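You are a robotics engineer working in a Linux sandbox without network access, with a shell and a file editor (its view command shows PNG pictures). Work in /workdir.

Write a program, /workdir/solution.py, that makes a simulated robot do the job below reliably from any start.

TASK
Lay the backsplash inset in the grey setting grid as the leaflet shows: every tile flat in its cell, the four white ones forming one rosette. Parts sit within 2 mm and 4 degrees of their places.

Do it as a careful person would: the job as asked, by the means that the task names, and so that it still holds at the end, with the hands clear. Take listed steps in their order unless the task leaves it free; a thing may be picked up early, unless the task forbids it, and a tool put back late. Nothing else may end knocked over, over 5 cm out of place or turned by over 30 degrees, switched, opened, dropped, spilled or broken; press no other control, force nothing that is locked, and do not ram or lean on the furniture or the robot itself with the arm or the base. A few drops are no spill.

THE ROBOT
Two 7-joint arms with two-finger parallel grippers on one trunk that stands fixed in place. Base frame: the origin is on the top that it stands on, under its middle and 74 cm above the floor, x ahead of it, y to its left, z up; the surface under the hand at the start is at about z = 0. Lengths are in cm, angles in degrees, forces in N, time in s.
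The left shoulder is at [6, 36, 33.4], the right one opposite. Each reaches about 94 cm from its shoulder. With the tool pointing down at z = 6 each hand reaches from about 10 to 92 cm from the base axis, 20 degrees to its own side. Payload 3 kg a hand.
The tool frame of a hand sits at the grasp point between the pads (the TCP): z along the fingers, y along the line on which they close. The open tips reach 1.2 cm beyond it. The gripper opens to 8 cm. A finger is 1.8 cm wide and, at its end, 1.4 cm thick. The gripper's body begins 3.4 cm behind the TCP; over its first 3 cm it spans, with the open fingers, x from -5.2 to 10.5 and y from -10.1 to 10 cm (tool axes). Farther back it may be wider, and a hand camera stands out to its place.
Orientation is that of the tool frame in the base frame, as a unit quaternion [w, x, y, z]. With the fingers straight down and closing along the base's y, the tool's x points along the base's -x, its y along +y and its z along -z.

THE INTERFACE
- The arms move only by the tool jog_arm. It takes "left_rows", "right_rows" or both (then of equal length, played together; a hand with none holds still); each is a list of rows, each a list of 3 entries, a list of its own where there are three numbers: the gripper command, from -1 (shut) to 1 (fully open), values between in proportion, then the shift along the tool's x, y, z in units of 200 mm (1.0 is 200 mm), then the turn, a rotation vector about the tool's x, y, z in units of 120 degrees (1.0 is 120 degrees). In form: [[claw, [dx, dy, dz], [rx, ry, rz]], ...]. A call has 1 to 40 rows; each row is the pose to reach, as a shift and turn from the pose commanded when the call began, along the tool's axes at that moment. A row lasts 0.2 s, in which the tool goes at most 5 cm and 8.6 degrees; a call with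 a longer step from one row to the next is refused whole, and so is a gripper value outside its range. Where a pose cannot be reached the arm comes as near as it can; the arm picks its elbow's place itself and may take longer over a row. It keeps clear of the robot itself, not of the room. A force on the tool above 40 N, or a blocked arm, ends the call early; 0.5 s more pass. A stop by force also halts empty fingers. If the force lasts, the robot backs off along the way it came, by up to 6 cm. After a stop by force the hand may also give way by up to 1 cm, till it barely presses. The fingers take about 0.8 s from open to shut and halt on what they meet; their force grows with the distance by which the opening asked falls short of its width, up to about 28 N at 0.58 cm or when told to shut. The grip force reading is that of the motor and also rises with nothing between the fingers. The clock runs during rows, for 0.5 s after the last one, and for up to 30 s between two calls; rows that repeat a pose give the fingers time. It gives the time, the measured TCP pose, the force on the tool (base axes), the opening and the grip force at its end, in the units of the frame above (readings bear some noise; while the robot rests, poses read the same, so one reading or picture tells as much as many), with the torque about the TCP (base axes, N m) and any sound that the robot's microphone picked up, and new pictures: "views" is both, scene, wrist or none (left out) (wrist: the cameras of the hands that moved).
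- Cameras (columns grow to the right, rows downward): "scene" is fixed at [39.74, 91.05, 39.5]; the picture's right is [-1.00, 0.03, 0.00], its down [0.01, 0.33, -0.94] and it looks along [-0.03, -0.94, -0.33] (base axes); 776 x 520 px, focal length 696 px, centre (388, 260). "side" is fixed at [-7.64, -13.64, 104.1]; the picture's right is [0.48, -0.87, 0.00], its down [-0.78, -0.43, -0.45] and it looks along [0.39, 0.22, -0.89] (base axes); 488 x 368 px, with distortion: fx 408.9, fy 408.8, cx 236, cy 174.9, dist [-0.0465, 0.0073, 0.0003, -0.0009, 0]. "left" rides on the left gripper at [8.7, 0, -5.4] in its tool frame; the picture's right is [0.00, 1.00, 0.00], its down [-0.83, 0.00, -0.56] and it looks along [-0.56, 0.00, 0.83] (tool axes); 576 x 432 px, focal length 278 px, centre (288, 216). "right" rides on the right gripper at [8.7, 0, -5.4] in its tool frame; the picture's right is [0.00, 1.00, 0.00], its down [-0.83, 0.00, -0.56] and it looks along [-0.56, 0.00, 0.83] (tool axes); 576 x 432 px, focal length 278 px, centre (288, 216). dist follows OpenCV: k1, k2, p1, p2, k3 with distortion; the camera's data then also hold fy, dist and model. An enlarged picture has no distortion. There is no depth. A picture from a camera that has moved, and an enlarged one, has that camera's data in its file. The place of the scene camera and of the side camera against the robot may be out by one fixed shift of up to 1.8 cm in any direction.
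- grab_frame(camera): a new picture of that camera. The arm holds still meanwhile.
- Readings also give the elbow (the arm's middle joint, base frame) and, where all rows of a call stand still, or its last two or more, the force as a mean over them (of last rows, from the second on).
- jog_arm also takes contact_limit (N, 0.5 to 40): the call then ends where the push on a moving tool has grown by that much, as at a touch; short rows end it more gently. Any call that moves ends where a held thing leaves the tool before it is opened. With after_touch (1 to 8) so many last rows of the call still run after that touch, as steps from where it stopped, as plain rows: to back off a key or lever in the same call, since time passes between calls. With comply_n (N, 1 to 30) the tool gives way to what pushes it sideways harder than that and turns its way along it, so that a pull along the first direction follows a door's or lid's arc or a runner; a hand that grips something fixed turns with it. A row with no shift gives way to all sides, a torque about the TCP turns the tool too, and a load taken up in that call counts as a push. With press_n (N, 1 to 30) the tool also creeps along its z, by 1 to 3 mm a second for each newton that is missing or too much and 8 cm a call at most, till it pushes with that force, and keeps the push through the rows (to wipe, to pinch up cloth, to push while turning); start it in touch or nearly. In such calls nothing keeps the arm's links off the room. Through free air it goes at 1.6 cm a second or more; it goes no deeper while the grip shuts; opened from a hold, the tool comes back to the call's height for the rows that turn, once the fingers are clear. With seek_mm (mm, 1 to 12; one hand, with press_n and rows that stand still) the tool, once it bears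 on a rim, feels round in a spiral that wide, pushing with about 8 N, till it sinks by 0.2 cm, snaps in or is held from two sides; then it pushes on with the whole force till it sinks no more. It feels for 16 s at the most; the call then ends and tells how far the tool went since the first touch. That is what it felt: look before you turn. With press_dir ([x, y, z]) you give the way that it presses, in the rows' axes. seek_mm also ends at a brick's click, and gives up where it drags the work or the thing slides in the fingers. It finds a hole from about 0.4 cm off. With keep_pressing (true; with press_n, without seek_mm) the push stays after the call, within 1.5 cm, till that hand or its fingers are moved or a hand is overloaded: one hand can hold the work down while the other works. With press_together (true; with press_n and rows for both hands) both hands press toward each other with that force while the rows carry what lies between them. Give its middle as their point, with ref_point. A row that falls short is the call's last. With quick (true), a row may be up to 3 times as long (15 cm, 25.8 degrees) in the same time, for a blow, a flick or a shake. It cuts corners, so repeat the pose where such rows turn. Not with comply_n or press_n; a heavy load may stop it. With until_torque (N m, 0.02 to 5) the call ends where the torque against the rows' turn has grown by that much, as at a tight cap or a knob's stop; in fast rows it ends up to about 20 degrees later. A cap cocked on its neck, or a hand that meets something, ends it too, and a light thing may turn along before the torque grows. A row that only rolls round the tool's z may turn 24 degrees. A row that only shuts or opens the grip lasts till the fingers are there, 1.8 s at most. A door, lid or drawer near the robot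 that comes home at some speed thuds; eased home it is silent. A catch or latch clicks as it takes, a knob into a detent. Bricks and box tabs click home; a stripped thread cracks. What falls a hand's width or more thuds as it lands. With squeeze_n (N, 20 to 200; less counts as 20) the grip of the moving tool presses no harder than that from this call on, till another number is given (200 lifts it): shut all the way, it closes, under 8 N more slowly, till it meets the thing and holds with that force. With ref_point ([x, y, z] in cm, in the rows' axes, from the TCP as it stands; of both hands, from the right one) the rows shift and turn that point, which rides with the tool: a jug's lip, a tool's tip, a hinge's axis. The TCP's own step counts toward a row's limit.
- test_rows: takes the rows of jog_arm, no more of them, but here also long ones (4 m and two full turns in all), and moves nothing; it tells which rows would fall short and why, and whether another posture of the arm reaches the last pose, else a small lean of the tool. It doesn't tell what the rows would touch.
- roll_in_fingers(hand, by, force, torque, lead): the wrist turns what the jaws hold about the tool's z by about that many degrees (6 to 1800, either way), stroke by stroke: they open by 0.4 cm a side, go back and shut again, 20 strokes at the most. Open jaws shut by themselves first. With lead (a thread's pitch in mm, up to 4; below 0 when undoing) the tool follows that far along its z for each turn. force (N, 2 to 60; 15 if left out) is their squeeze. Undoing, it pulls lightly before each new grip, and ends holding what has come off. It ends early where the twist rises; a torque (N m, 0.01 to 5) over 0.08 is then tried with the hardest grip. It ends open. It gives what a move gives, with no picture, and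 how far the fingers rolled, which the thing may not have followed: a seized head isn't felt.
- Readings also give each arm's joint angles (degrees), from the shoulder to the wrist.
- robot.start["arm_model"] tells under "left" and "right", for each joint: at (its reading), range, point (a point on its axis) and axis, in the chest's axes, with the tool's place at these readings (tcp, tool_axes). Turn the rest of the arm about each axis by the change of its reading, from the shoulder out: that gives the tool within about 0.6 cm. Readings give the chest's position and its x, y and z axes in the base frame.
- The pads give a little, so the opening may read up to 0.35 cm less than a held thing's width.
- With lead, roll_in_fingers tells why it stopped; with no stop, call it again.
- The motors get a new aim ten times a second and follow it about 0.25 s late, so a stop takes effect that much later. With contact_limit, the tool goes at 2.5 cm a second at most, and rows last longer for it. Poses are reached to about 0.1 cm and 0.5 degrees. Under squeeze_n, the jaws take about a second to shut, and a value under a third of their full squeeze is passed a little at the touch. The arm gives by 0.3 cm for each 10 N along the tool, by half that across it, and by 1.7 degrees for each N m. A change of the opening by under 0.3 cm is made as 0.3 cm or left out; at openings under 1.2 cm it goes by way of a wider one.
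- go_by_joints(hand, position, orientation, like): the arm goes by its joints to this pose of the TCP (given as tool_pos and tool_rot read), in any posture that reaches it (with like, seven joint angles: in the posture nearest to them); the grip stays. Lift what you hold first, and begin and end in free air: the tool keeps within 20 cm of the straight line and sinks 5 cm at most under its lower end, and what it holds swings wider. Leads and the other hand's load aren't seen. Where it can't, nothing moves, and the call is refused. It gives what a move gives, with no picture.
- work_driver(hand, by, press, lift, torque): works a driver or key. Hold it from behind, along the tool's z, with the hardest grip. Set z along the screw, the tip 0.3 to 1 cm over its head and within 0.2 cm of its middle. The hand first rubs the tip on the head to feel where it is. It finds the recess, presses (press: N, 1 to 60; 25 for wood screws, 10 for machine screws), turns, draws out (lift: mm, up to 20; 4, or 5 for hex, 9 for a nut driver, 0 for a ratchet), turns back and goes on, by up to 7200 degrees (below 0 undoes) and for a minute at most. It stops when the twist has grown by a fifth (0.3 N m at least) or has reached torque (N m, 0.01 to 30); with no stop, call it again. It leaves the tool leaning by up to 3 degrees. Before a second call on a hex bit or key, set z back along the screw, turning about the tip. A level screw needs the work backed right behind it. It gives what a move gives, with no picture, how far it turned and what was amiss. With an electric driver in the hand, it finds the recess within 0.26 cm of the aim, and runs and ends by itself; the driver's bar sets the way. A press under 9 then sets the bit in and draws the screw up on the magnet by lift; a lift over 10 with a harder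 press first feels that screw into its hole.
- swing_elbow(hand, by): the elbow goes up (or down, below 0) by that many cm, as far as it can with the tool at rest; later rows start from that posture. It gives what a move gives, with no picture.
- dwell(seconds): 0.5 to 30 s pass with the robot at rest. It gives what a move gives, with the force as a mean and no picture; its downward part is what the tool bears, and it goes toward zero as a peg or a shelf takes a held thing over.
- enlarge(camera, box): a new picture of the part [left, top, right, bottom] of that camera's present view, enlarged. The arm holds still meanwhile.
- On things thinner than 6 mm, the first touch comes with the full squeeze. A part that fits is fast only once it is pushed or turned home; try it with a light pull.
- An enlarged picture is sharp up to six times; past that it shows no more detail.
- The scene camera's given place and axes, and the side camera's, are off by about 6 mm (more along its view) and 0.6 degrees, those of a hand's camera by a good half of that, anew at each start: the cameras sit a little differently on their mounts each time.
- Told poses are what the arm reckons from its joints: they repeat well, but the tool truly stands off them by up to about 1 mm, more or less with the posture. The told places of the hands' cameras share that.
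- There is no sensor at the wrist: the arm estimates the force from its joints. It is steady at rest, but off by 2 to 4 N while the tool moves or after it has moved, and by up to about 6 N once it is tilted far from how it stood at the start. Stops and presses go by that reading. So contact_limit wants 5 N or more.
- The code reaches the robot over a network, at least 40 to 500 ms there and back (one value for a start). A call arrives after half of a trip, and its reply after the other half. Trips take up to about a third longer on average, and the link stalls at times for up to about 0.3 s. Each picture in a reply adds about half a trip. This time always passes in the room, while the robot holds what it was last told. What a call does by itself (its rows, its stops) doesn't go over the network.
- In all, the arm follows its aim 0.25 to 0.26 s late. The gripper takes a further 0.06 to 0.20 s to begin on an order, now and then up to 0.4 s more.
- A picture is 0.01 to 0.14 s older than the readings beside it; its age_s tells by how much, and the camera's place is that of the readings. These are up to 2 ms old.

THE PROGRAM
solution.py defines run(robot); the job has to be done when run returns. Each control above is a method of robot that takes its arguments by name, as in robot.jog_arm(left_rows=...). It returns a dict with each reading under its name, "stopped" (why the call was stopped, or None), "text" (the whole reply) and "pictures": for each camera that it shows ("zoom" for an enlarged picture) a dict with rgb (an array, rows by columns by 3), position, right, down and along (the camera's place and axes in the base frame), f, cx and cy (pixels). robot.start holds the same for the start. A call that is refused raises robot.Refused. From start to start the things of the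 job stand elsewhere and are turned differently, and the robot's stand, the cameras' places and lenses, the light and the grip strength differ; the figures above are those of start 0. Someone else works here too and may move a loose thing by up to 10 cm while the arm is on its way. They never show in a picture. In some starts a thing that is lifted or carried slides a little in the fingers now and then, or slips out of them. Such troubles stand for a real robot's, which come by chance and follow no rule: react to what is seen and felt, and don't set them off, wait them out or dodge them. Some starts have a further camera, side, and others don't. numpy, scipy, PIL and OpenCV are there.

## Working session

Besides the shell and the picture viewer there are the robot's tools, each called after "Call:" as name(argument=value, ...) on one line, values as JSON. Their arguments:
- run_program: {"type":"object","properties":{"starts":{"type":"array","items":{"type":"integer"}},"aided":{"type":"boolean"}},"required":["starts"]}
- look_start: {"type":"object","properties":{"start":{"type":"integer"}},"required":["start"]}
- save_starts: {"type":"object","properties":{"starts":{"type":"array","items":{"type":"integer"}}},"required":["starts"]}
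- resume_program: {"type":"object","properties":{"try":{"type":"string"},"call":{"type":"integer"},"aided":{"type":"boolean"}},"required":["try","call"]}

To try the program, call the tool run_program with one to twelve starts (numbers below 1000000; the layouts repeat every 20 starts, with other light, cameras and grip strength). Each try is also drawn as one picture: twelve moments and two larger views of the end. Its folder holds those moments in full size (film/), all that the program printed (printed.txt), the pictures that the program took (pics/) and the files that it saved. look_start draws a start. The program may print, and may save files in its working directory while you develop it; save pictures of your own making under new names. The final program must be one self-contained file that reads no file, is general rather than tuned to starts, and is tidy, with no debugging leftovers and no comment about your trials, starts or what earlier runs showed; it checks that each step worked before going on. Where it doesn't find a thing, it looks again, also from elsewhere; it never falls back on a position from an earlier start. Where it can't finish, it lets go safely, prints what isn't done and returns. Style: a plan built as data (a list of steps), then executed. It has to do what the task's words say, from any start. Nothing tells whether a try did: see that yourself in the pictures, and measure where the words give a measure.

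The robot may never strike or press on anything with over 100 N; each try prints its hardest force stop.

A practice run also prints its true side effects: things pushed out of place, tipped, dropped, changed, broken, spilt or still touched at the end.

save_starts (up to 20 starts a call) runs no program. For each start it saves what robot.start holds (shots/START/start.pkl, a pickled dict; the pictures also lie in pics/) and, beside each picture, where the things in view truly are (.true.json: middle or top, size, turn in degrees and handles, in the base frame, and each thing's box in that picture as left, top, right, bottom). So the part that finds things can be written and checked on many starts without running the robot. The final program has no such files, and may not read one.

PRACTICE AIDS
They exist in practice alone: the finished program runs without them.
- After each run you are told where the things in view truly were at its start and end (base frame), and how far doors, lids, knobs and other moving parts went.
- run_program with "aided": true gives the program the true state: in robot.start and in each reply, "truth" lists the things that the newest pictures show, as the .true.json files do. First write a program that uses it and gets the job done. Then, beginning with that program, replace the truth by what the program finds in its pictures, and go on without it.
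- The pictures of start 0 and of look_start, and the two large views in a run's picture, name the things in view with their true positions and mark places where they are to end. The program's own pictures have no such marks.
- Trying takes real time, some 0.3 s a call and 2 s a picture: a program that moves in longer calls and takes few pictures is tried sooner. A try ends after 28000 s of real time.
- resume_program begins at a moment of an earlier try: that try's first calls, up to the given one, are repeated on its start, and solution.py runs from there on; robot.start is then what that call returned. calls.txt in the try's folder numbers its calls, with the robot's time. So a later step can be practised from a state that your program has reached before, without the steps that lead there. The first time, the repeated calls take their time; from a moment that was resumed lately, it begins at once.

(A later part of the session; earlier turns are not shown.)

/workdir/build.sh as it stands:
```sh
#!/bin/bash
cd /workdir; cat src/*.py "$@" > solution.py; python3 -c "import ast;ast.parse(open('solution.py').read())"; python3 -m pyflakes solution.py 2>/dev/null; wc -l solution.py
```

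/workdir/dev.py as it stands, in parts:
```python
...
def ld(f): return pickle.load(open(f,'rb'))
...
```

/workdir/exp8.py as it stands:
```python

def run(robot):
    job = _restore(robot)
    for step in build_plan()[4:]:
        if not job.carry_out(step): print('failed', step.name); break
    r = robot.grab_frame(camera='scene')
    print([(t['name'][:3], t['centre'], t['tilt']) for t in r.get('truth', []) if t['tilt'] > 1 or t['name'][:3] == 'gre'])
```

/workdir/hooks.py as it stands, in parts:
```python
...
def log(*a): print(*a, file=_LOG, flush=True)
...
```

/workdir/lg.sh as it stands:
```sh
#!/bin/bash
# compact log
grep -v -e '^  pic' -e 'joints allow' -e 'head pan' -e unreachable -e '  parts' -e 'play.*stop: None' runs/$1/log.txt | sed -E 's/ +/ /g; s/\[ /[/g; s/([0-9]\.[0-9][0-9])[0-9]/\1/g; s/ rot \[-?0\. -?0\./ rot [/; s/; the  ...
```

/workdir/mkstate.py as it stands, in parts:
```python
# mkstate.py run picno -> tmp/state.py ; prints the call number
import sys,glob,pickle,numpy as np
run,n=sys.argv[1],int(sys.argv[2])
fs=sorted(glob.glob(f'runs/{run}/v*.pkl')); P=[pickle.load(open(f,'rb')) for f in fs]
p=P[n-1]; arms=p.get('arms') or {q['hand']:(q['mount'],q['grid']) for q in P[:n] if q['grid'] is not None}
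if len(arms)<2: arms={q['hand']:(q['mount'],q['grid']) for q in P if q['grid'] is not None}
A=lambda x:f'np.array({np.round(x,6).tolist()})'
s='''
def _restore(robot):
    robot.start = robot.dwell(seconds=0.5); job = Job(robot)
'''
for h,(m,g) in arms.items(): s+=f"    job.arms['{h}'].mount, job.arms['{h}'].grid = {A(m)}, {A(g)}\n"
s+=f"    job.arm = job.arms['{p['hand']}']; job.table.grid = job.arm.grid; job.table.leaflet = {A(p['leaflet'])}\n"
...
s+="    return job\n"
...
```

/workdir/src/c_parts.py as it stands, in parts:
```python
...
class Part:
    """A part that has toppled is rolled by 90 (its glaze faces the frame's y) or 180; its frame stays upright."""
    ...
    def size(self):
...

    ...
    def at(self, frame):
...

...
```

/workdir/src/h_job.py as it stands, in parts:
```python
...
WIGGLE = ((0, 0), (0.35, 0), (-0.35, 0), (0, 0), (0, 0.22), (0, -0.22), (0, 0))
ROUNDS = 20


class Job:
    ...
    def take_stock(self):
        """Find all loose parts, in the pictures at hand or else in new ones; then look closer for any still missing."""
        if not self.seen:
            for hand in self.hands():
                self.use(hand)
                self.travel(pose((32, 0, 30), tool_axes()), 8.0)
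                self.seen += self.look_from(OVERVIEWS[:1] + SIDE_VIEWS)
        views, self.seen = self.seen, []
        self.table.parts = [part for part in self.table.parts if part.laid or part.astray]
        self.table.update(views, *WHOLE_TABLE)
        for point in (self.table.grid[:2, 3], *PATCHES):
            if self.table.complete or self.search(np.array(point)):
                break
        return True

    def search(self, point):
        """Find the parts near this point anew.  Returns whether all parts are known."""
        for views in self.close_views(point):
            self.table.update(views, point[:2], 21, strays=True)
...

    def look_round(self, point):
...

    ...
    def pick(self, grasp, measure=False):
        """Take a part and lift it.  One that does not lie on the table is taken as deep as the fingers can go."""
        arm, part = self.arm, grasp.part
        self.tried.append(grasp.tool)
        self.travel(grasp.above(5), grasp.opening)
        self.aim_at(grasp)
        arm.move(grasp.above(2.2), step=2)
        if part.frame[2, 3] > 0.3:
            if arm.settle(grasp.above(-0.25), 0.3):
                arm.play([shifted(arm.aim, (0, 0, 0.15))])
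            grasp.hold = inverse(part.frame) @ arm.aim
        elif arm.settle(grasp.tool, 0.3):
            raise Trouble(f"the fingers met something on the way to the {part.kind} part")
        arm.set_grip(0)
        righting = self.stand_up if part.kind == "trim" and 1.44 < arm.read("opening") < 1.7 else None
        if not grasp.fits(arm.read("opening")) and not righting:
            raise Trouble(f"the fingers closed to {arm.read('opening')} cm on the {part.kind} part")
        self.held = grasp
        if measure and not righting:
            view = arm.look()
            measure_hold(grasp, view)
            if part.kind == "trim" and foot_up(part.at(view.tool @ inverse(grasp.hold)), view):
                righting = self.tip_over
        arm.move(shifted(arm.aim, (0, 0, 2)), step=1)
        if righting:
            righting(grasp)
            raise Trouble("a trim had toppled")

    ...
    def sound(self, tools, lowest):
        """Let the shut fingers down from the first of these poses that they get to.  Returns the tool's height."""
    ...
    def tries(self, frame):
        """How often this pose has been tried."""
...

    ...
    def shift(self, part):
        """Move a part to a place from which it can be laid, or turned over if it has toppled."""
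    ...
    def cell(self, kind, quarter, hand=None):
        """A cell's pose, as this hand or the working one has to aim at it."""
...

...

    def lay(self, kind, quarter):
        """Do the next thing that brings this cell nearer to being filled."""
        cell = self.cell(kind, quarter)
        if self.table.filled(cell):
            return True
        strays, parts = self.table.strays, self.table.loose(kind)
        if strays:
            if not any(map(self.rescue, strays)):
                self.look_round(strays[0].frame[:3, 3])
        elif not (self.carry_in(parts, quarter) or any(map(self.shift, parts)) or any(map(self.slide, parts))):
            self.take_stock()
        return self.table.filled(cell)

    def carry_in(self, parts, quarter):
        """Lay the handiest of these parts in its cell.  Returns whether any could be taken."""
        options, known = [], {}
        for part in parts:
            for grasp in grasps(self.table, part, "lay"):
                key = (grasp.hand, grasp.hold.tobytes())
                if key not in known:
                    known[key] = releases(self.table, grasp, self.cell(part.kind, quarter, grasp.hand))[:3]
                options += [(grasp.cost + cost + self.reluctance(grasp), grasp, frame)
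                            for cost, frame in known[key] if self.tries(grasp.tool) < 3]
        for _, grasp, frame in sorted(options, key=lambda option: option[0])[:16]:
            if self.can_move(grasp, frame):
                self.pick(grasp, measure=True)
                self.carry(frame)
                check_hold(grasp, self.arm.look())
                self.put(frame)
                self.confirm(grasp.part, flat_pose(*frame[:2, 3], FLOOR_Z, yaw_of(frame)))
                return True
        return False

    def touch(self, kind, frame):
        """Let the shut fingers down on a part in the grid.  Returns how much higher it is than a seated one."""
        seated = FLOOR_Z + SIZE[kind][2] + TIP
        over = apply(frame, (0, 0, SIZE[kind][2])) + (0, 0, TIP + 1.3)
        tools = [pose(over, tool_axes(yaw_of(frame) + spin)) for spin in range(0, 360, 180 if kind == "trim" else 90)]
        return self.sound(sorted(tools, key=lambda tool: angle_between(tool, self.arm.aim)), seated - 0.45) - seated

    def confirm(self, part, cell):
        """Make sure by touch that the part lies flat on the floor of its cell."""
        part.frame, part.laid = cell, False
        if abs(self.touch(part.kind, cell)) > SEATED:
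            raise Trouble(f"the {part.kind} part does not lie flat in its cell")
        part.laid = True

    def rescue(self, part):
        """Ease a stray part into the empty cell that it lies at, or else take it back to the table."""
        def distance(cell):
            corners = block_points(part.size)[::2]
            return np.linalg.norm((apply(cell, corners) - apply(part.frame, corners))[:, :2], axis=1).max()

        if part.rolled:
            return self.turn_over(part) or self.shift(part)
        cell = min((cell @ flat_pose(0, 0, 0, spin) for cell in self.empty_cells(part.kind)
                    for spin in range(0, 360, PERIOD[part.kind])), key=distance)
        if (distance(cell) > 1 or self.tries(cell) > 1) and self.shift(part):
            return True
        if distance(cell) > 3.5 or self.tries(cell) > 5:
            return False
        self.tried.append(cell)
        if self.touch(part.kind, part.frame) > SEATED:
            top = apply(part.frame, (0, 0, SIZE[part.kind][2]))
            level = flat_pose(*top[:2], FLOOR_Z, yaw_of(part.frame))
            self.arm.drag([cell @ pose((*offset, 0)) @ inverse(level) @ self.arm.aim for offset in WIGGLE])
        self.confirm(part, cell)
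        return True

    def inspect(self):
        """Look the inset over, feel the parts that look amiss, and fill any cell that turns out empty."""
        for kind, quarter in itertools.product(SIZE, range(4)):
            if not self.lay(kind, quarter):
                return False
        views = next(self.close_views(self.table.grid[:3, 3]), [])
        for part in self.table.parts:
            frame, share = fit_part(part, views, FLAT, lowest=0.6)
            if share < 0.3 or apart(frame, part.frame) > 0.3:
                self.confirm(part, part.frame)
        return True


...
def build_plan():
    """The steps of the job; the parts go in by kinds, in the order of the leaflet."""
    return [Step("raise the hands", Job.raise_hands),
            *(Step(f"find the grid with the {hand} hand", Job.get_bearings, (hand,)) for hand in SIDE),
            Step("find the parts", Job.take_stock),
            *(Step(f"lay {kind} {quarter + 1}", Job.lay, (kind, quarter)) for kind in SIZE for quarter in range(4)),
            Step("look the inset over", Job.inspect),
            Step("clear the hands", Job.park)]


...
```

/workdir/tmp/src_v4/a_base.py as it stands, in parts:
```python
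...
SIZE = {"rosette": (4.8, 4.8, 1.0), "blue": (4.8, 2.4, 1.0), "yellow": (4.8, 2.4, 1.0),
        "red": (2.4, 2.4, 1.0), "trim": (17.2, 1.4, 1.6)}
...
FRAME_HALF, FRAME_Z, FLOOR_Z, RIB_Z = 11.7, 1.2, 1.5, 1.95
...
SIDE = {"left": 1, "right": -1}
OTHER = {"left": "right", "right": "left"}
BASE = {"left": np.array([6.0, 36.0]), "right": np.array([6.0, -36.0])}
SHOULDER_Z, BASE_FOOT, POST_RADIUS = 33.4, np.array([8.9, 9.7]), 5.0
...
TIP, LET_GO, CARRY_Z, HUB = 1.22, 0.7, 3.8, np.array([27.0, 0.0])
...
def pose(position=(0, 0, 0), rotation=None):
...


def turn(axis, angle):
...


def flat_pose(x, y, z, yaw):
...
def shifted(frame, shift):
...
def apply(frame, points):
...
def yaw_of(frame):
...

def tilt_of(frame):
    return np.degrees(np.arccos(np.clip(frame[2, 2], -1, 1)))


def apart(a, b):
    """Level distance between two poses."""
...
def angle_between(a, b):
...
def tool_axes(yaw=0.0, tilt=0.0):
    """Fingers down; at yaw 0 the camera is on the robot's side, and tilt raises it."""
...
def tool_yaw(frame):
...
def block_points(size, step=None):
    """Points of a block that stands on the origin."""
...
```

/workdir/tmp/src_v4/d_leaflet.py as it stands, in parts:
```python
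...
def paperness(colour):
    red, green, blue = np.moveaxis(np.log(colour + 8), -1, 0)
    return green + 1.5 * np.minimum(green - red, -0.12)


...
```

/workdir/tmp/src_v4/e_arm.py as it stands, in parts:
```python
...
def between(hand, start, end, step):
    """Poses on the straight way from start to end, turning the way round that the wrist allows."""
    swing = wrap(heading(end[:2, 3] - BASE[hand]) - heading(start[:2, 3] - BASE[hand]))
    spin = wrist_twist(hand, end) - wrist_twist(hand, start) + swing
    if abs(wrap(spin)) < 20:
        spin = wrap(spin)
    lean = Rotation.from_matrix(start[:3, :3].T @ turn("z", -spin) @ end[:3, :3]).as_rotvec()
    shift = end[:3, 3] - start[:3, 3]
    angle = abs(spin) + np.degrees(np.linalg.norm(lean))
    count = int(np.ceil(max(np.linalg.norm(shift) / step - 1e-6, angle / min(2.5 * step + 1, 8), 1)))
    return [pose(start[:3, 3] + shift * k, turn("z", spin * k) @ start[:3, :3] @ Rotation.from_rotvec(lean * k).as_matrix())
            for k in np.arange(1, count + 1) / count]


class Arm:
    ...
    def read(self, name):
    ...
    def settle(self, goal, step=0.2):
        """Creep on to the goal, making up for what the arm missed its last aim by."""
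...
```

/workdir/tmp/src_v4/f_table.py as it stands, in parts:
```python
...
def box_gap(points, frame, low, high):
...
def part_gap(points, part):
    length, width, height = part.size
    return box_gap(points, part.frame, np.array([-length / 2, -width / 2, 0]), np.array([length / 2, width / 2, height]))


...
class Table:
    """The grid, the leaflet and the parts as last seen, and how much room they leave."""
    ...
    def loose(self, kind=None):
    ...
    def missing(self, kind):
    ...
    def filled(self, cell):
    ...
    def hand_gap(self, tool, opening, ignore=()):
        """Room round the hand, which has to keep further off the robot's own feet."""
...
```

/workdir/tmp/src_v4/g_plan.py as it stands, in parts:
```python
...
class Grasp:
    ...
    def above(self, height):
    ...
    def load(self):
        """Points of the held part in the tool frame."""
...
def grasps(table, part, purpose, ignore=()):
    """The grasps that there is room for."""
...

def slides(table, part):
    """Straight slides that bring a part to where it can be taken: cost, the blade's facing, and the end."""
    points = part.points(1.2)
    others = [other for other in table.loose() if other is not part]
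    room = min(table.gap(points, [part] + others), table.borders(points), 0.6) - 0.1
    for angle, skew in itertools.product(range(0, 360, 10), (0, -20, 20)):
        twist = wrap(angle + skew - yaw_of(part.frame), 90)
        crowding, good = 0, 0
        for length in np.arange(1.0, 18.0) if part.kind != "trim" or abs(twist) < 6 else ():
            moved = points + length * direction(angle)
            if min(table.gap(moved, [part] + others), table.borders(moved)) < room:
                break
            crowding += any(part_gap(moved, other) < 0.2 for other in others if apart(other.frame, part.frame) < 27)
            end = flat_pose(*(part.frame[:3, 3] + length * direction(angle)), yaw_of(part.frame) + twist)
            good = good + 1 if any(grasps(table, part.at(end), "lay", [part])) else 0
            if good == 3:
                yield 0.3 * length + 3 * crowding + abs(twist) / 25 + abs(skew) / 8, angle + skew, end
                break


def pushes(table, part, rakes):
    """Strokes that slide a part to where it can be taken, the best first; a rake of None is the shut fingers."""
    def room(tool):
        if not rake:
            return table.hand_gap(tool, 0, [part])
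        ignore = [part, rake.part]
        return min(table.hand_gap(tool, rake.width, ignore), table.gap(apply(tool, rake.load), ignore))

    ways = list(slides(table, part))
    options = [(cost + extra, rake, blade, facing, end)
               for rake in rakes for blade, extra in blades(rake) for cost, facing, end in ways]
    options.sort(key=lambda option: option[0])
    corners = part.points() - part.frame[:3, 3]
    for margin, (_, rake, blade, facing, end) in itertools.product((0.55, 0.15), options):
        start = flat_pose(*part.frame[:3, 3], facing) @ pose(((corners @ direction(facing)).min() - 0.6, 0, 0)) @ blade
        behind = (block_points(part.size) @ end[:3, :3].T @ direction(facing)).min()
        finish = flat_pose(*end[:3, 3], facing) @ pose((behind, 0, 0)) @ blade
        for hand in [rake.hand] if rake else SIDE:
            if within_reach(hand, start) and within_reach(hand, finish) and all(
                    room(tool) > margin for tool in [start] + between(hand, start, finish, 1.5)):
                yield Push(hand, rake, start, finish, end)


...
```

```bash
cd /workdir && grep -n -B6 'force on the tool \(rose\|passed\|was\|exceed\)\|above 40\|40 N' runs/035_start1/log.txt | grep -v '  pic\|parts' | sed -E 's/ +/ /g' | cut -c1-260 | head -24; grep 'stop: ' runs/035_start1/log.txt | sed 's/.*stop: //; s/[0-9.]\+/N/g' | cut -c1-110 | sort | uniq -c
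python3 - <<'E'
p='/workdir/src/g_plan.py'; s=open(p).read()
s=s.replace('''def slides(table, part):
    """Straight slides that bring a part to where it can be taken: cost, the blade's facing, and the end."""''','''def slides(table, part, purpose):
    """Straight slides to where a part can be taken for this purpose: cost, the blade's facing, and the end."""''')
s=s.replace('''any(grasps(table, part.at(end), "lay", [part]))''','''any(grasps(table, part.at(end), purpose, [part]))''')
s=s.replace('''np.arange(1.0, 18.0) if''','''np.arange(1.0, 21.0) if''')
s=s.replace('''    ways = list(slides(table, part))
''','''    ways = list(slides(table, part, "lay")) or list(slides(table, part, "shift"))
''')
open(p,'w').write(s)
p='/workdir/src/h_job.py'; s=open(p).read()
s=s.replace('''            if arm.settle(grasp.above(-0.25), 0.3):''','''            deeper = np.clip(apply(grasp.hold, (0, 0, TIP))[2] - 0.4, 0, 0.25)
            if arm.settle(grasp.above(-deeper), 0.3):''')
s=s.replace('''        """Find all loose parts, in the pictures at hand or else in new ones; then look closer for any still missing."""''','''        """Find all loose parts; look closer for any that is missing, and feel whether it lies on one of its kind."""''')
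s=s.replace('''            if self.table.complete or self.search(np.array(point)):
                break
        return True
''','''            if self.table.complete or self.search(np.array(point)):
                break
        for part in self.table.parts:
            if part.laid and self.table.missing(part.kind):
                self.confirm(part, part.frame)
        return True
''')
open(p,'w').write(s)
E
ls runs/035_start8/*.pkl | tail -1; ls runs/035_start3/*.pkl | tail -1; grep -n 'DROPPED' runs/035_start3/log.txt | tail -1
```

```text
175-393s touch rosette [36.8 2.2 2.078] yaw -89.4 tilt 13.9
176-393s sound [array([[ 0.01 , -1. , 0. , 36.805], [-1. , -0 3.2699999999999996
177- play t=401.0 settle goal [36.76 1.951 5.078] at [36.85 1.96 5.1 ] F [3.1, -0.3, 0.0] op 0.0 q [-11, 43, 56, 133, -64, 38, 3] stop: None
178- play t=403.1 sound goal [36.76 1.951 3.27 ] at [36.83 1.94 4.53] F [2.1, -0.6, 0.6] op 0.0 q [-10, 43, 55, 133, -65, 38, 4] stop: stopped in row 6 (right hand): the force on the tool changed by as much as was asked; the commanded pose now lies on the row'
179- sound gives 4.53
180- touch gives 0.81
181: play t=404.4 rescue goal [36.75 1.307 4.53 ] at [36.84 1.92 4.53] F [0.2, -1.3, -0.4] op 0.0 q [-10, 43, 55, 133, -65, 38, 4] stop: stopped in row 3 (right hand): the force on the tool passed its limit at 40 N (the readings are from after the stop); the c
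--
197- astray [('ros', [36.8, 2.0, 2.1], -90, 12, 0)] missing {}
198-428s lay rosette 3
199-428s rescue rosette [36.796 1.952 2.051]
200-428s touch rosette [36.796 1.952 2.051] yaw -89.8 tilt 12.5
201-428s sound [array([[ 1. , 0.004, 0. , 36.791], [ 0.004, -1 3.2699999999999996
202- play t=437.5 settle goal [36.822 1.742 5.034] at [36.82 1.81 5.02] F [2.1, -1.1, 0.4] op 0.0 q [-20, 54, 64, 132, -74, 48, -82] stop: None
203: play t=439.3 sound goal [36.822 1.742 3.27 ] at [36.86 1.81 4.58] F [2.1, -0.3, -1.8] op 0.0 q [-19, 54, 63, 132, -75, 48, -81] stop: stopped in row 6 (right hand): the force on the tool passed its limit at 40 N (the readings are from after the stop); the
    135 None
     20 stopped in row N (left hand): the force on the tool changed by as much as was asked; the commanded pose now li
     16 stopped in row N (right hand): the force on the tool changed by as much as was asked; the commanded pose now l
      2 stopped in row N (right hand): the force on the tool passed its limit at N N (the readings are from after the 
runs/035_start8/v379_look_from.pkl
runs/035_start3/v748_search.pkl
661:  DROPPED at [28.476 11.857  5.451]
```

```bash
cd /workdir && cat > t_gap.py <<'E'
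from dev import *
p=ld('runs/035_start8/v379_look_from.pkl'); T=Table(); T.grid=p['grid']; T.leaflet=p['leaflet']; print(T.leaflet[:2,3],yaw_of(T.leaflet))
T.parts=[Part(k,f,l,r) for k,f,l,r in p['parts']]
part=T.loose('trim')[0] if T.loose('trim') else None
if part is None: part=Part('trim',flat_pose(47.97,1.5,0,89)); T.parts.append(part)
for x,y,yaw in ((47.97,1.5,89),(47,4,90),(49.5,3,88),(50.3,10,92),(48,-6,95)):
    part.frame=flat_pose(x,y,0,yaw); t=time.time()
    print((x,y,yaw),'shift grasps',len(list(grasps(T,part,'shift'))),[(round(c,1),a,e[:2,3].round(1).tolist()) for c,a,e in slides(T,part,'shift')][:4])
    for q in itertools.islice(pushes(T,part,[None]),2): print('  ',q.hand,q.start[:3,3],q.finish[:3,3],round(tool_yaw(q.start)),round(180-tilt_of(q.start)))
    print('  ',round(time.time()-t,1),'s')
E
python3 t_gap.py; grep -n 'lay trim 3' runs/035_start8/log.txt | head -2; grep -n 'pic' runs/035_start8/log.txt | awk -F: -v n=$(grep -n 'lay trim 3' runs/035_start8/log.txt | head -1 | cut -d: -f1) '$1<n' | tail -2;  awk 'NR>661' runs/035_start3/log.txt | grep -v '  parts' | head -14 | cut -c1-140
```

```text
[50.354  5.683] 0.0
(47.97, 1.5, 89) shift grasps 0 [(np.float64(6.0), 90, [48.0, 21.5]), (np.float64(3.6), 270, [48.0, -10.5])]
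   left [47.97  12.161  1.52 ] [47.97 -0.45  1.52] 0 0
   right [47.97  12.161  1.52 ] [47.97 -0.45  1.52] 0 0
   4.8 s
(47, 4, 90) shift grasps 0 [(np.float64(4.8), 90, [47.0, 20.0]), (np.float64(4.2), 270, [47.0, -10.0])]
   left [47.   14.65  1.52] [47.    0.05  1.52] 0 0
   right [47.   14.65  1.52] [47.    0.05  1.52] 0 0
   5.6 s
(49.5, 3, 88) shift grasps 0 [(np.float64(5.8), 90, [49.5, 22.0]), (np.float64(7.7), 90, [43.7, 19.0]), (np.float64(7.7), 180, [33.5, 8.8]), (np.float64(6.2), 180, [38.2, -1.1])]
   29.4 s
(50.3, 10, 92) shift grasps 0 [(np.float64(3.7), 90, [50.3, 22.0]), (np.float64(5.9), 90, [46.5, 20.3]), (np.float64(5.9), 180, [40.0, 13.8]), (np.float64(3.1), 180, [40.3, 10.0])]
   19.0 s
(48, -6, 95) shift grasps 0 [(np.float64(1.7), 270, [48.0, -11.0])]
   left [48.     4.678  1.52 ] [ 48.   -10.95   1.52] 0 0
   right [48.     4.678  1.52 ] [ 48.   -10.95   1.52] 0 0
   2.0 s
1059:2373s lay trim 3
1075:2422s lay trim 3
1040:  pic 218 search
1041:  pic 219 search
  TROUBLE in lay: dropped on purpose
1132s recover
1135s look_round [28.21  6.04  6.92]
1135s search [28.21  6.04  6.92]
  pic 130 search
  pic 131 search
  pic 132 search
  pic 133 search
  astray [] missing {'red': 1}
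1155s take_stock
  pic 134 look_from
  pic 135 look_from
  pic 136 look_from
  pic 137 look_from
```

```bash
cd /workdir && python3 mkstate.py 035_start8 219 && ./build.sh hooks.py tmp/state.py exp8.py
```

```text
runs/035_start8/v219_search.pkl ('trim', 2) 2346.3
['1384 2346.3 s jog_arm\n']
1866 solution.py
```

Call:
resume_program(try="035_start8", call=1384, aided=true)

```text
start 8: the program ran to its end; ended at 2475 s after 71 calls; force stops 0; side effects: none; picture: runs/036_start8/film.png
truly, at the start (base frame, cm): rosette tile middle [18.3, 22.1, 0.5], turned 33.0 degrees; blue border tile middle [14.2, 0.3, 0.5], turned 37.0 degrees; yellow border tile middle [13.8, -11.7, 0.5], turned -31.0 degrees; red corner tile middle [21.9, 37.3, 0.5], turned -106.0 degrees; green pencil trim middle [43.5, 29.5, 0.8], turned -92.0 degrees; rosette tile middle [17.1, 30.4, 0.5], turned -91.0 degrees; blue border tile middle [21.7, -23.9, 0.5], turned 15.0 degrees; yellow border tile middle [10.0, -17.6, 0.5], turned 0.0 degrees; red corner tile middle [36.1, 30.5, 0.5], turned -82.0 degrees; green pencil trim middle [47.6, 28.4, 0.8], turned -90.0 degrees; rosette tile middle [30.2, 21.2, 0.5], turned 169.0 degrees; blue border tile middle [32.3, -18.3, 0.5], turned 0.0 degrees; yellow border tile middle [32.7, -13.3, 0.5], turned -6.0 degrees; red corner tile middle [30.8, 37.2, 0.5], turned -60.0 degrees; green pencil trim middle [40.6, -20.9, 0.8], turned -103.0 degrees; rosette tile middle [26.4, 30.2, 0.5], turned -86.0 degrees
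truly, at the end (base frame, cm): rosette tile middle [36.7, 6.4, 2.0], turned 90.0 degrees; blue border tile middle [31.6, -2.7, 2.0], turned 180.0 degrees; yellow border tile middle [31.6, 10.4, 2.0], turned 0.0 degrees; red corner tile middle [40.7, -2.7, 2.0], turned -180.0 degrees; green pencil trim middle [33.3, 12.6, 2.3], turned 180.0 degrees; rosette tile middle [36.8, 1.2, 2.0], turned 0.0 degrees; blue border tile middle [27.6, 6.4, 2.0], turned 90.0 degrees; yellow border tile middle [27.6, 1.2, 2.0], turned 90.0 degrees; red corner tile middle [40.7, 10.4, 2.0], turned -90.0 degrees; green pencil trim middle [43.0, 4.6, 2.3], turned -90.0 degrees; rosette tile middle [31.6, 1.2, 2.0], turned -90.0 degrees; blue border tile middle [40.7, 1.3, 2.0], turned 90.0 degrees; yellow border tile middle [40.7, 6.3, 2.0], turned 90.0 degrees; red corner tile middle [27.7, -2.7, 2.0], turned -89.0 degrees; green pencil trim middle [35.1, -5.0, 2.3], turned 180.0 degrees; rosette tile middle [31.7, 6.4, 2.0], turned 180.0 degrees
[('gre', [33.3, 12.6, 2.3], 0), ('gre', [43.0, 4.6, 2.3], 0), ('gre', [35.1, -5.0, 2.3], 0)]
```

```bash
cd /workdir
python3 mkstate.py 035_start3 133 && ./build.sh hooks.py tmp/state.py exp8.py
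```

```text
runs/035_start3/v133_search.pkl ('red', 2) 1155.1
['870 1155.1 s jog_arm\n']
1865 solution.py
```

Call:
resume_program(try="035_start3", call=870, aided=true)

```text
start 3: the program ran to its end; ended at 2214 s after 623 calls; force stops 1, the hardest at 40 N; side effects: none; picture: runs/037_start3/film.png
truly, at the start (base frame, cm): rosette tile middle [16.3, 10.6, 0.5], turned 28.0 degrees; blue border tile middle [18.0, -9.0, 0.5], turned -2.0 degrees; yellow border tile middle [19.9, -14.1, 0.5], turned -15.0 degrees; red corner tile middle [21.4, 36.9, 0.5], turned -67.0 degrees; green pencil trim middle [43.5, 27.7, 0.8], turned -83.0 degrees; rosette tile middle [23.7, 24.2, 0.5], turned -85.0 degrees; blue border tile middle [25.3, -23.6, 0.5], turned -14.0 degrees; yellow border tile middle [35.2, -36.0, 0.5], turned 2.0 degrees; red corner tile middle [29.8, 35.1, 0.5], turned -88.0 degrees; green pencil trim middle [49.0, 30.0, 0.8], turned -96.0 degrees; rosette tile middle [32.0, 22.3, 0.5], turned -172.0 degrees; blue border tile middle [32.9, -18.4, 0.5], turned -1.0 degrees; yellow border tile middle [32.1, -11.9, 0.5], turned 18.0 degrees; red corner tile middle [24.4, 29.9, 0.5], turned -69.0 degrees; green pencil trim middle [40.5, -21.7, 0.8], turned -85.0 degrees; rosette tile middle [35.3, 30.1, 0.5], turned -95.0 degrees
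truly, at the end (base frame, cm): rosette tile middle [36.8, 1.2, 2.0], turned 0.0 degrees; blue border tile middle [36.7, 10.3, 2.0], turned 0.0 degrees; yellow border tile middle [27.7, 1.3, 2.0], turned 90.0 degrees; red corner tile middle [27.7, -2.7, 2.0], turned -90.0 degrees; green pencil trim middle [33.3, 12.6, 2.3], turned 0.0 degrees; rosette tile middle [31.6, 6.4, 2.0], turned 180.0 degrees; blue border tile middle [27.7, 6.4, 2.0], turned -91.0 degrees; yellow border tile middle [36.8, -2.8, 2.0], turned 0.0 degrees; red corner tile middle [40.7, -2.7, 2.0], turned -90.0 degrees; green pencil trim middle [25.1, 3.0, 2.5], turned -90.0 degrees; rosette tile middle [36.7, 6.3, 2.0], turned 90.0 degrees; blue border tile middle [40.7, 1.2, 2.0], turned 90.0 degrees; yellow border tile middle [40.7, 6.4, 2.0], turned 90.0 degrees; red corner tile middle [27.7, 10.3, 2.0], turned 180.0 degrees; green pencil trim middle [42.9, 4.7, 2.3], turned -90.0 degrees; rosette tile middle [31.6, 1.2, 2.0], turned -90.0 degrees
While trying to lay red 4: the red part does not lie flat in its cell.
While trying to lay red 4: the red part does not lie flat in its cell.
While trying to lay red 4: the red part does not lie flat in its cell.
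[('gre', [33.3, 12.6, 2.3], 0), ('gre', [25.1, 3.0, 2.5], 62), ('gre', [42.9, 4.7, 2.3], 0)]
```

```bash
cd /workdir && ./lg.sh 037_start3 200 | grep -v 'sound \[\|look_round\|s search\|astray \[\] missing {}' | awk '/lay trim 2/{f=1} f' | grep -v 's lay \(ros\|blu\|yel\|red\)' | awk '!/fit inspect (ros|blu|yel|red)/' | head -40; grep -n 'passed its' runs/037_start3/log.txt | sed -E 's/ +/ /g' | cut -c1-170; python3 - <<'E'
import pickle,glob
for f in sorted(glob.glob('/workdir/runs/037_start3/v*.pkl'))[-14:]:
    d=pickle.load(open(f,'rb')); print(f.split('/')[-1],d['opening'],[(t['centre'],t['tilt']) for t in d['truth'] if t['name'][:3]=='gre'])
E
```

```text
2055s lay trim 2
2055s pick left trim [48.96 29.99 0.01] yaw -96 hold [0. 0. 1.82] tilt 0 w 1.4 op 2.7
 fit aim_at trim at [48.94 30.05 0.01 ] d [0.06 0.02 -0. ] rot [ -0.19] share 0.99
 fit measure_hold trim at [48.99 30.03 0.00] d [-0.01 -0.00 0.00] rot [ -0.] share 0.99
 fit check_hold trim at [25.42 3.00 3.78] d [0.03 0.00 0.00] rot [ -0.] share 0.72
2070s put [25.44 2.95 2.01] yaw 90.0 tilt 0.0
2076s touch trim [25.44 2.95 1.5 ] yaw 90.0 tilt 0.0
 play t=2081.0 sound goal [25.48 2.99 3.87 ] at [25.53 3.01 4.33] F [0.2, -1.9, 1.3] op 0.0 q [12, 20, 36, 153, -50, 15, 6] stop: stopped in row 8 (left hand): the force on the tool changed by as much
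 sound gives 4.33
 touch gives 0.01
2081s lay trim 3
2081s shift trim [46.51 -22.25 0.01 ]
2081s pick left trim [46.51 -22.25 0.01 ] yaw -88 hold [-5.4 0. 1.62] tilt 0 w 1.4 op 2.7
 fit aim_at trim at [46.48 -22.21 0.01 ] d [0.04 0.02 0. ] rot [ -0.08] share 1.00
2092s put [43. -21. 0.1] yaw 90.0 tilt 0.0
2099s lay trim 3
2099s pick left trim [43. -21. 0.] yaw -90 hold [0. 0. 1.82] tilt 0 w 1.4 op 2.7
 fit aim_at trim at [42.96 -21.01 -0. ] d [-0.01 0.03 -0. ] rot [ -0.16] share 0.96
 fit measure_hold trim at [42.87 -21.02 0.00] d [-0.00 -0.00 0.00] rot [ -0.] share 0.50
 fit check_hold trim at [35.08 -4.90 3.79] d [0.00 0.00 0.00] rot [ 0.] share 0.69
2112s put [35.10 -4.93 2.01] yaw 0.0 tilt 0.0
2118s touch trim [35.10 -4.93 1.5 ] yaw 0.0 tilt 0.0
 play t=2123.2 sound goal [35.06 -4.95 3.87 ] at [35.08 -5. 4.33] F [-1.3, -2.1, -0.3] op 0.0 q [-1, 41, 50, 131, -60, 35, -85] stop: stopped in row 9 (left hand): the force on the tool changed by as 
 sound gives 4.33
 touch gives 0.01
2123s inspect
2123s take_stock
 assume left [-76, 30, 131, 144, -26, 60, 73] -> [14, -39, -28, 128, -17, 87, -8] t=2148.4
 assume right [14, -39, -28, 128, -17, 87, -8] -> [-58, 47, 117, 142, -44, 71, 86] t=2155.6
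 astray [('red', [27.5, 9.9, 2.0], 0, 6, 0)] missing {}
 astray [('red', [27.5, 9.9, 2.0], 0, 6, 0)] missing {}
2182s inspect
2182s rescue red [27.52 9.91 2.03]
2182s shift red [27.52 9.91 2.03]
2182s touch red [27.52 9.91 2.03] yaw 0.1 tilt 6.1
 play t=2192.2 sound goal [27.58 9.98 3.27 ] at [27.61 9.97 3.72] F [-0.9, -2.2, 4.1] op 0.0 q [0, 54, 60, 128, -73, 47, 21] stop: stopped in row 11 (right hand): the force on the tool changed by as m
 sound gives 3.72
 touch gives 0.00
2192s touch red [27.64 10.32 1.5 ] yaw -0.0 tilt 0.0
 play t=2196.8 sound goal [27.63 10.37 3.27 ] at [27.64 10.39 3.7 ] F [-1.6, -2.7, 1.1] op 0.0 q [0, 54, 60, 127, -72, 47, 20] stop: stopped in row 8 (right hand): the force on the tool changed by as 
230: play t=1732.5 settle goal [27.768 10.318 4.48 ] at [27.71 10.35 4.7 ] F [0.3, -1.1, 1.1] op 0.0 q [-38, 40, 68, 157, -83, 36, 16] stop: stopped in row 3 (left hand):
v120_carry_in.pkl 1.32 [([33.3, 12.6, 2.3], 0), ([25.5, 2.9, 2.3], 0), ([42.9, 4.7, 2.3], 0)]
v121_look_from.pkl 8.01 [([33.3, 12.6, 2.3], 0), ([25.5, 2.9, 2.3], 0), ([42.9, 4.7, 2.3], 0)]
v122_look_from.pkl 8.01 [([33.3, 12.6, 2.3], 0), ([25.5, 2.9, 2.3], 0), ([42.9, 4.7, 2.3], 0)]
v123_look_from.pkl 8.01 [([33.3, 12.6, 2.3], 0), ([25.5, 2.9, 2.3], 0), ([42.9, 4.7, 2.3], 0)]
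v124_look_from.pkl 8.01 [([33.3, 12.6, 2.3], 0), ([25.5, 2.9, 2.3], 0), ([42.9, 4.7, 2.3], 0)]
v125_look_from.pkl 7.98 [([33.3, 12.6, 2.3], 0), ([25.5, 2.9, 2.3], 0), ([42.9, 4.7, 2.3], 0)]
v126_look_from.pkl 7.98 [([33.3, 12.6, 2.3], 0), ([25.5, 2.9, 2.3], 0), ([42.9, 4.7, 2.3], 0)]
v127_look_from.pkl 7.98 [([33.3, 12.6, 2.3], 0), ([25.5, 2.9, 2.3], 0), ([42.9, 4.7, 2.3], 0)]
v128_look_from.pkl 7.98 [([33.3, 12.6, 2.3], 0), ([25.5, 2.9, 2.3], 0), ([42.9, 4.7, 2.3], 0)]
v129_search.pkl 7.98 [([33.3, 12.6, 2.3], 0), ([25.5, 2.9, 2.3], 0), ([42.9, 4.7, 2.3], 0)]
v130_search.pkl 7.98 [([33.3, 12.6, 2.3], 0), ([25.5, 2.9, 2.3], 0), ([42.9, 4.7, 2.3], 0)]
v131_search.pkl 7.98 [([33.3, 12.6, 2.3], 0), ([25.5, 2.9, 2.3], 0), ([42.9, 4.7, 2.3], 0)]
v132_inspect.pkl 8.01 [([33.3, 12.6, 2.3], 0), ([25.1, 3.0, 2.5], 62), ([42.9, 4.7, 2.3], 0)]
v133_inspect.pkl 8.01 [([33.3, 12.6, 2.3], 0), ([25.1, 3.0, 2.5], 62), ([42.9, 4.7, 2.3], 0)]
```

```bash
cd /workdir && grep 'fit inspect trim' runs/037_start3/log.txt | sed -E 's/ +/ /g'; python3 - <<'E'
import re,glob,numpy as np
R={}
for f in glob.glob('/workdir/runs/03[2456]_*/log.txt'):
    L=open(f).read()
    for m in re.finditer(r'fit inspect (\w+) at \[.*?\] d \[(.*?)\] rot \[(.*?)\] share (\S+)',L):
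        d=np.array(m[2].split(),float); R.setdefault(m[1],[]).append((np.hypot(*d[:2]),abs(d[1]),float(m[4])))
    if 's inspect' in L: print(f[14:26],L[L.index('s inspect'):].count('s touch'),end='; ')
print()
for k,v in R.items(): v=np.array(v); print(k,len(v),'offset',np.sort(v[:,0])[-4:].round(2),'across',np.sort(v[:,1])[-4:].round(2),'share',np.sort(v[:,2])[:8])
E
python3 - <<'E'
import pickle,glob,numpy as np,cv2
fs=sorted(glob.glob('/workdir/runs/037_start3/v*.pkl'))[-2:]
cv2.imwrite('/workdir/tmp/m.png',np.hstack([pickle.load(open(f,'rb'))['rgb'] for f in fs])[:,:,::-1])
E
```

```text
 fit inspect trim at [25.306 3.011 1.501] d [0.054 0.143 0.001] rot [ 0. -0. 1.02] share 0.61
 fit inspect trim at [35.067 -5.038 1.497] d [-0.036 -0.101 -0.003] rot [ 0. 0. -0.187] share 0.68
 fit inspect trim at [33.345 12.619 1.504] d [-0.002 -0.007 0.004] rot [0. 0. 0.082] share 0.75
 fit inspect trim at [42.943 4.656 1.497] d [-0.061 0.055 -0.003] rot [-0. 0. -0.053] share 1.00
032_start24/ 0; 036_start8/l 0; 035_start5/l 0; 032_start28/ 0; 032_start22/ 0; 034_start27/ 0; 032_start20/ 0; 032_start11/ 0; 032_start29/ 0; 032_start14/ 0; 032_start17/ 0; 032_start26/ 0; 032_start13/ 0; 032_start27/ 0; 032_start36/ 0; 
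red 60 offset [0.18 0.19 0.23 0.25] across [0.15 0.16 0.19 0.22] share [0.5  0.5  0.5  0.56 0.61 0.67 0.67 0.67]
trim 60 offset [0.18 0.2  0.21 0.21] across [0.14 0.15 0.18 0.19] share [0.5  0.5  0.64 0.67 0.67 0.67 0.67 0.71]
rosette 60 offset [0.21 0.22 0.24 0.26] across [0.17 0.18 0.19 0.19] share [0.75 0.84 0.88 0.91 0.92 0.97 0.97 0.97]
blue 60 offset [0.12 0.12 0.14 0.16] across [0.09 0.09 0.1  0.11] share [0.5  0.5  0.56 0.62 0.63 0.67 0.67 0.67]
yellow 60 offset [0.13 0.13 0.16 0.2 ] across [0.11 0.12 0.12 0.12] share [0.44 0.5  0.56 0.62 0.67 0.67 0.74 0.76]
```

View /workdir/tmp/m.png

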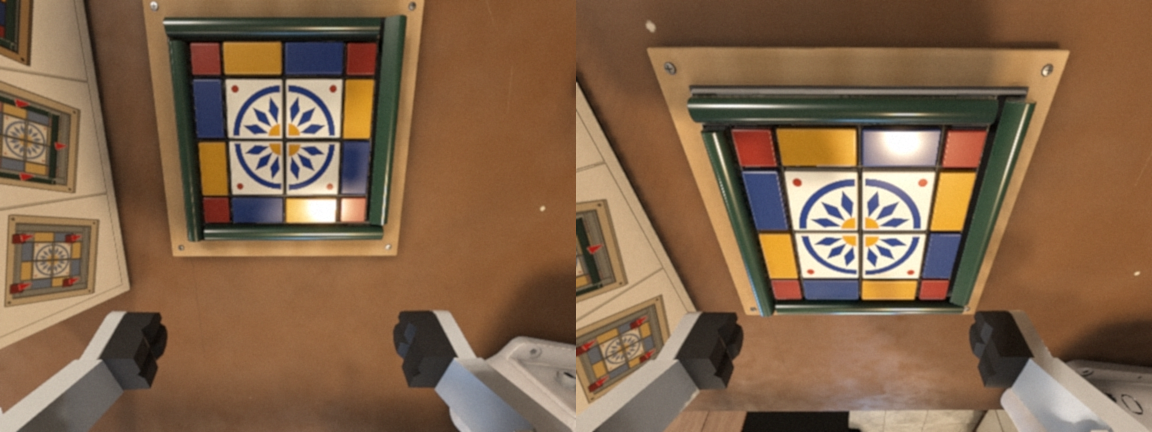

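```bash
cd /workdir && python3 - <<'E'
p='src/h_job.py'; s=open(p).read()
old=s[s.index('    def lay(self, kind, quarter):'):s.index('    def carry_in(')]
new='''    def first_empty(self, last):
        """The first cell in the order of laying, up to this one, that is not filled."""
        return next((place for place in PLACES[:PLACES.index(last) + 1]
                     if not self.table.filled(self.cell(*place))), None)

    def lay(self, *place):
        """Do the next thing toward filling this cell, and before it any earlier one that has turned out empty."""
        if self.first_empty(place):
            kind, quarter = self.first_empty(place)
            strays, parts = self.table.strays, self.table.loose(kind)
            if strays:
                if not any(map(self.rescue, strays)):
                    self.look_round(strays[0].frame[:3, 3])
            elif not (self.carry_in(parts, quarter) or any(map(self.shift, parts)) or any(map(self.slide, parts))):
                self.take_stock()
        return not self.first_empty(place)

'''
s=s.replace(old,new)
old=s[s.index('    def touch(self, kind, frame):'):s.index('    def confirm(')]
new='''    def touch(self, part):
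        """Let the shut fingers down on a part in the grid.  Returns how much higher it is than a seated one."""
        def cost(tool):
            room = self.table.hand_gap(shifted(tool, (0, 0, -1)), 0, [part])
            return angle_between(tool, self.arm.aim) + 500 * apart(tool, pose(over)) + 5000 * max(0.25 - room, 0)

        seated = FLOOR_Z + part.size[2] + TIP
        over = apply(part.frame, (0, 0, part.size[2])) + (0, 0, TIP + 1.3)
        tools = [pose(over, tool_axes(yaw_of(part.frame) + spin)) @ pose((0, aside, 0))
                 for spin in range(0, 360, 180 if part.kind == "trim" else 90) for aside in (0, 0.4, -0.4)]
        return self.sound(sorted(tools, key=cost), seated - 0.45) - seated

'''
s=s.replace(old,new)
s=s.replace('self.touch(part.kind, cell)','self.touch(part)').replace('self.touch(part.kind, part.frame)','self.touch(part)')
s=s.replace('''        for kind, quarter in itertools.product(SIZE, range(4)):
            if not self.lay(kind, quarter):
                return False
''','''        if not self.lay(*PLACES[-1]):
            return False
''')
s=s.replace('''ROUNDS = 20
''','''# The cells in the order of the leaflet: kind and quarter.
PLACES = tuple(itertools.product(SIZE, range(4)))
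ROUNDS = 20
''')
s=s.replace('''Job.lay, (kind, quarter)) for kind in SIZE for quarter in range(4)),''','''Job.lay, (kind, quarter)) for kind, quarter in PLACES),''')
open(p,'w').write(s)
E
grep -n 'touch(' src/h_job.py; ./lg.sh 037_start3 150 | grep -v 'sound\|look_round\|s search\|s lay \(ros\|blu\|yel\)\|assume\|TROUBLE in lay\|recover' | awk '/take_stock/{f=1} f' | uniq | head -44
```

```text
445:    def touch(self, part):
460:        if abs(self.touch(part)) > SEATED:
479:        if self.touch(part) > SEATED:
1235s take_stock
 astray [] missing {'red': 1}
1437s touch red [27.64 -2.72 1.5 ] yaw -0.0 tilt 0.0
 touch gives -0.02
1447s touch red [40.74 10.36 1.5 ] yaw -90.0 tilt 0.0
 touch gives 0.00
1452s touch red [27.64 10.32 1.5 ] yaw -0.0 tilt 0.0
 play t=1455.7 settle goal [27.65 10.27 4.48 ] at [27.68 10.24 4.72] F [-1.6, -0.6, -1.2] op 0.0 q [-38, 41, 68, 157, -84, 38, 16] stop: stopped in ro
 touch gives 1.00
 TROUBLE in take_stock: the red part does not lie flat in its cell
 astray [('red', [27.6, 10.3, 1.5], 0, 0, 0)] missing {'red': 1}
 astray [('red', [28.3, 10.2, 2.5], 8, 0, 0), ('red', [27.6, 10.6, 1.4], 0, 3, 0)] missing {}
1470s lay red 3
1470s rescue red [28.29 10.23 2.50]
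1470s touch red [28.29 10.23 2.50] yaw 8.2 tilt 0.1
 touch gives 0.98
1489s touch red [27.69 10.35 1.5 ] yaw 0.0 tilt 0.0
 touch gives 1.01
 TROUBLE in rescue: the red part does not lie flat in its cell
 astray [('red', [27.7, 10.3, 2.5], 86, 1, 0)] missing {'red': 1}
1518s take_stock
 astray [('red', [27.7, 10.2, 2.5], 87, 4, 0)] missing {'red': 1}
 astray [('red', [27.6, 10.3, 2.5], 87, 2, 0)] missing {'red': 1}
 astray [('red', [27.7, 10.3, 2.5], -2, 2, 0)] missing {'red': 1}
1701s touch red [27.64 -2.72 1.5 ] yaw -0.0 tilt 0.0
 touch gives 0.00
1711s touch red [40.74 10.36 1.5 ] yaw -90.0 tilt 0.0
 touch gives 0.00
 astray [('red', [27.7, 10.3, 2.5], -2, 2, 0)] missing {'red': 1}
1717s lay red 3
1717s rescue red [27.65 10.29 2.53]
1717s touch red [27.65 10.29 2.53] yaw -2.3 tilt 1.8
 touch gives 1.01
1730s touch red [27.69 10.35 1.5 ] yaw 0.0 tilt 0.0
 play t=1732.5 settle goal [27.76 10.31 4.48 ] at [27.71 10.35 4.7 ] F [0.3, -1.1, 1.1] op 0.0 q [-38, 40, 68, 157, -83, 36, 16] stop: stopped in row 
 touch gives 0.98
 TROUBLE in rescue: the red part does not lie flat in its cell
 astray [('red', [27.7, 10.4, 2.5], -1, 0, 0)] missing {'red': 1}
1759s take_stock
 astray [('red', [27.5, 10.4, 2.4], 88, 3, 0)] missing {'red': 1}
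 astray [('red', [27.6, 10.3, 2.5], -1, 3, 0)] missing {'red': 1}
 astray [('red', [27.6, 10.4, 2.6], 0, 2, 0)] missing {'red': 1}
1948s touch red [27.64 -2.72 1.5 ] yaw -0.0 tilt 0.0
 touch gives -0.01
```

```bash
cd /workdir && python3 - <<'E'
p='src/h_job.py'; s=open(p).read()
s=s.replace('''        if (distance(cell) > 1 or self.tries(cell) > 1) and self.shift(part):''','''        on_a_tile = part.frame[2, 3] > FLOOR_Z + 0.85
        if (on_a_tile or distance(cell) > 1 or self.tries(cell) > 1) and self.shift(part):''')
open(p,'w').write(s)
E
./build.sh; awk 'length>120{print FILENAME": "FNR": "length}' src/*.py; python3 - <<'E'
import ast,re,collections
src=open('/workdir/solution.py').read(); t=ast.parse(src)
use=collections.Counter()
for n in ast.walk(t):
    if isinstance(n,ast.Name) and isinstance(n.ctx,ast.Load): use[n.id]+=1
    if isinstance(n,ast.Attribute) and isinstance(n.ctx,ast.Load): use[n.attr]+=1
for n in ast.walk(t):
    if isinstance(n,(ast.FunctionDef,ast.ClassDef)) and not use[n.name] and not n.name.startswith('__'): print('unused def',n.name)
    if isinstance(n,ast.alias) and not use[n.asname or n.name]: print('unused import',n.name)
    if isinstance(n,ast.Attribute) and isinstance(n.ctx,ast.Store) and not use[n.attr]: print('unused attr',n.attr)
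    if isinstance(n,ast.FunctionDef):
        loads={m.id for m in ast.walk(n) if isinstance(m,ast.Name) and isinstance(m.ctx,ast.Load)}
        for v in {m.id for m in ast.walk(n) if isinstance(m,ast.Name) and isinstance(m.ctx,ast.Store)}|{a.arg for a in n.args.args}:
            if v not in loads and v not in('_','self'): print('unused local',n.name,v)
for n in t.body:
    if isinstance(n,ast.Assign):
        for m in ast.walk(n.targets[0]):
            if isinstance(m,ast.Name) and not use[m.id]: print('unused const',m.id)
print(re.findall(r'(?i).*\b(?:trial|start \d|debug|truth|earlier run|todo)\b.*',src))
E
```

```text
1757 solution.py
src/e_arm.py: 20: 124
src/f_table.py: 26: 121
unused def tilt_of
unused local paperness blue
unused def run
unused const OTHER
[]
```

```bash
cd /workdir && python3 - <<'E'
def sub(p,a,b):
    s=open(p).read(); assert a in s,(p,a); open(p,'w').write(s.replace(a,b))
T='''def tilt_of(frame):
    return np.degrees(np.arccos(np.clip(frame[2, 2], -1, 1)))


'''
sub('src/a_base.py',T,'')
sub('src/a_base.py','OTHER = {"left": "right", "right": "left"}\n','')
sub('src/d_leaflet.py','red, green, blue = np.moveaxis','red, green, _ = np.moveaxis')
sub('src/e_arm.py','''    return [pose(start[:3, 3] + shift * k, turn("z", spin * k) @ start[:3, :3] @ Rotation.from_rotvec(lean * k).as_matrix())
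''','''    return [pose(start[:3, 3] + shift * k,
                 turn("z", spin * k) @ start[:3, :3] @ Rotation.from_rotvec(lean * k).as_matrix())
''')
sub('src/f_table.py','''    length, width, height = part.size
    return box_gap(points, part.frame, np.array([-length / 2, -width / 2, 0]), np.array([length / 2, width / 2, height]))
''','''    low, *_, high = block_points(part.size)
    return box_gap(points, part.frame, low, high)
''')
open('hooks.py','a').write('\n'+T.rstrip()+'\n'); open('dev.py','a').write('\n'+T.rstrip()+'\n')
E
python3 - <<'E'
exec(open('/workdir/dev.py').read())
print(block_points((4.8,2.4,1))[[0,-1]])
import timeit; P=Part('red',np.eye(4)); pts=np.random.rand(500,3)
print(timeit.timeit(lambda:part_gap(pts,P),number=2000)/2, timeit.timeit(lambda:box_gap(pts,P.frame,np.zeros(3),np.ones(3)),number=2000)/2,'ms')
E
```

```text
[[-2.4 -1.2  0. ]
 [ 2.4  1.2  1. ]]
0.07163948549896304 0.028803233501093928 ms
```

```bash
cd /workdir && python3 - <<'E'
def sub(p,a,b):
    s=open(p).read(); assert a in s,(p,a); open(p,'w').write(s.replace(a,b))
sub('src/f_table.py','''    low, *_, high = block_points(part.size)
    return box_gap(points, part.frame, low, high)
''','''    high = np.multiply(part.size, (0.5, 0.5, 1))
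    return box_gap(points, part.frame, high * (-1, -1, 0), high)
''')
E
./build.sh && cp -r src tmp/src_v5 && md5sum solution.py
```

```text
1753 solution.py
c4c523f3482705c36e3d4be9331a586a  solution.py
```

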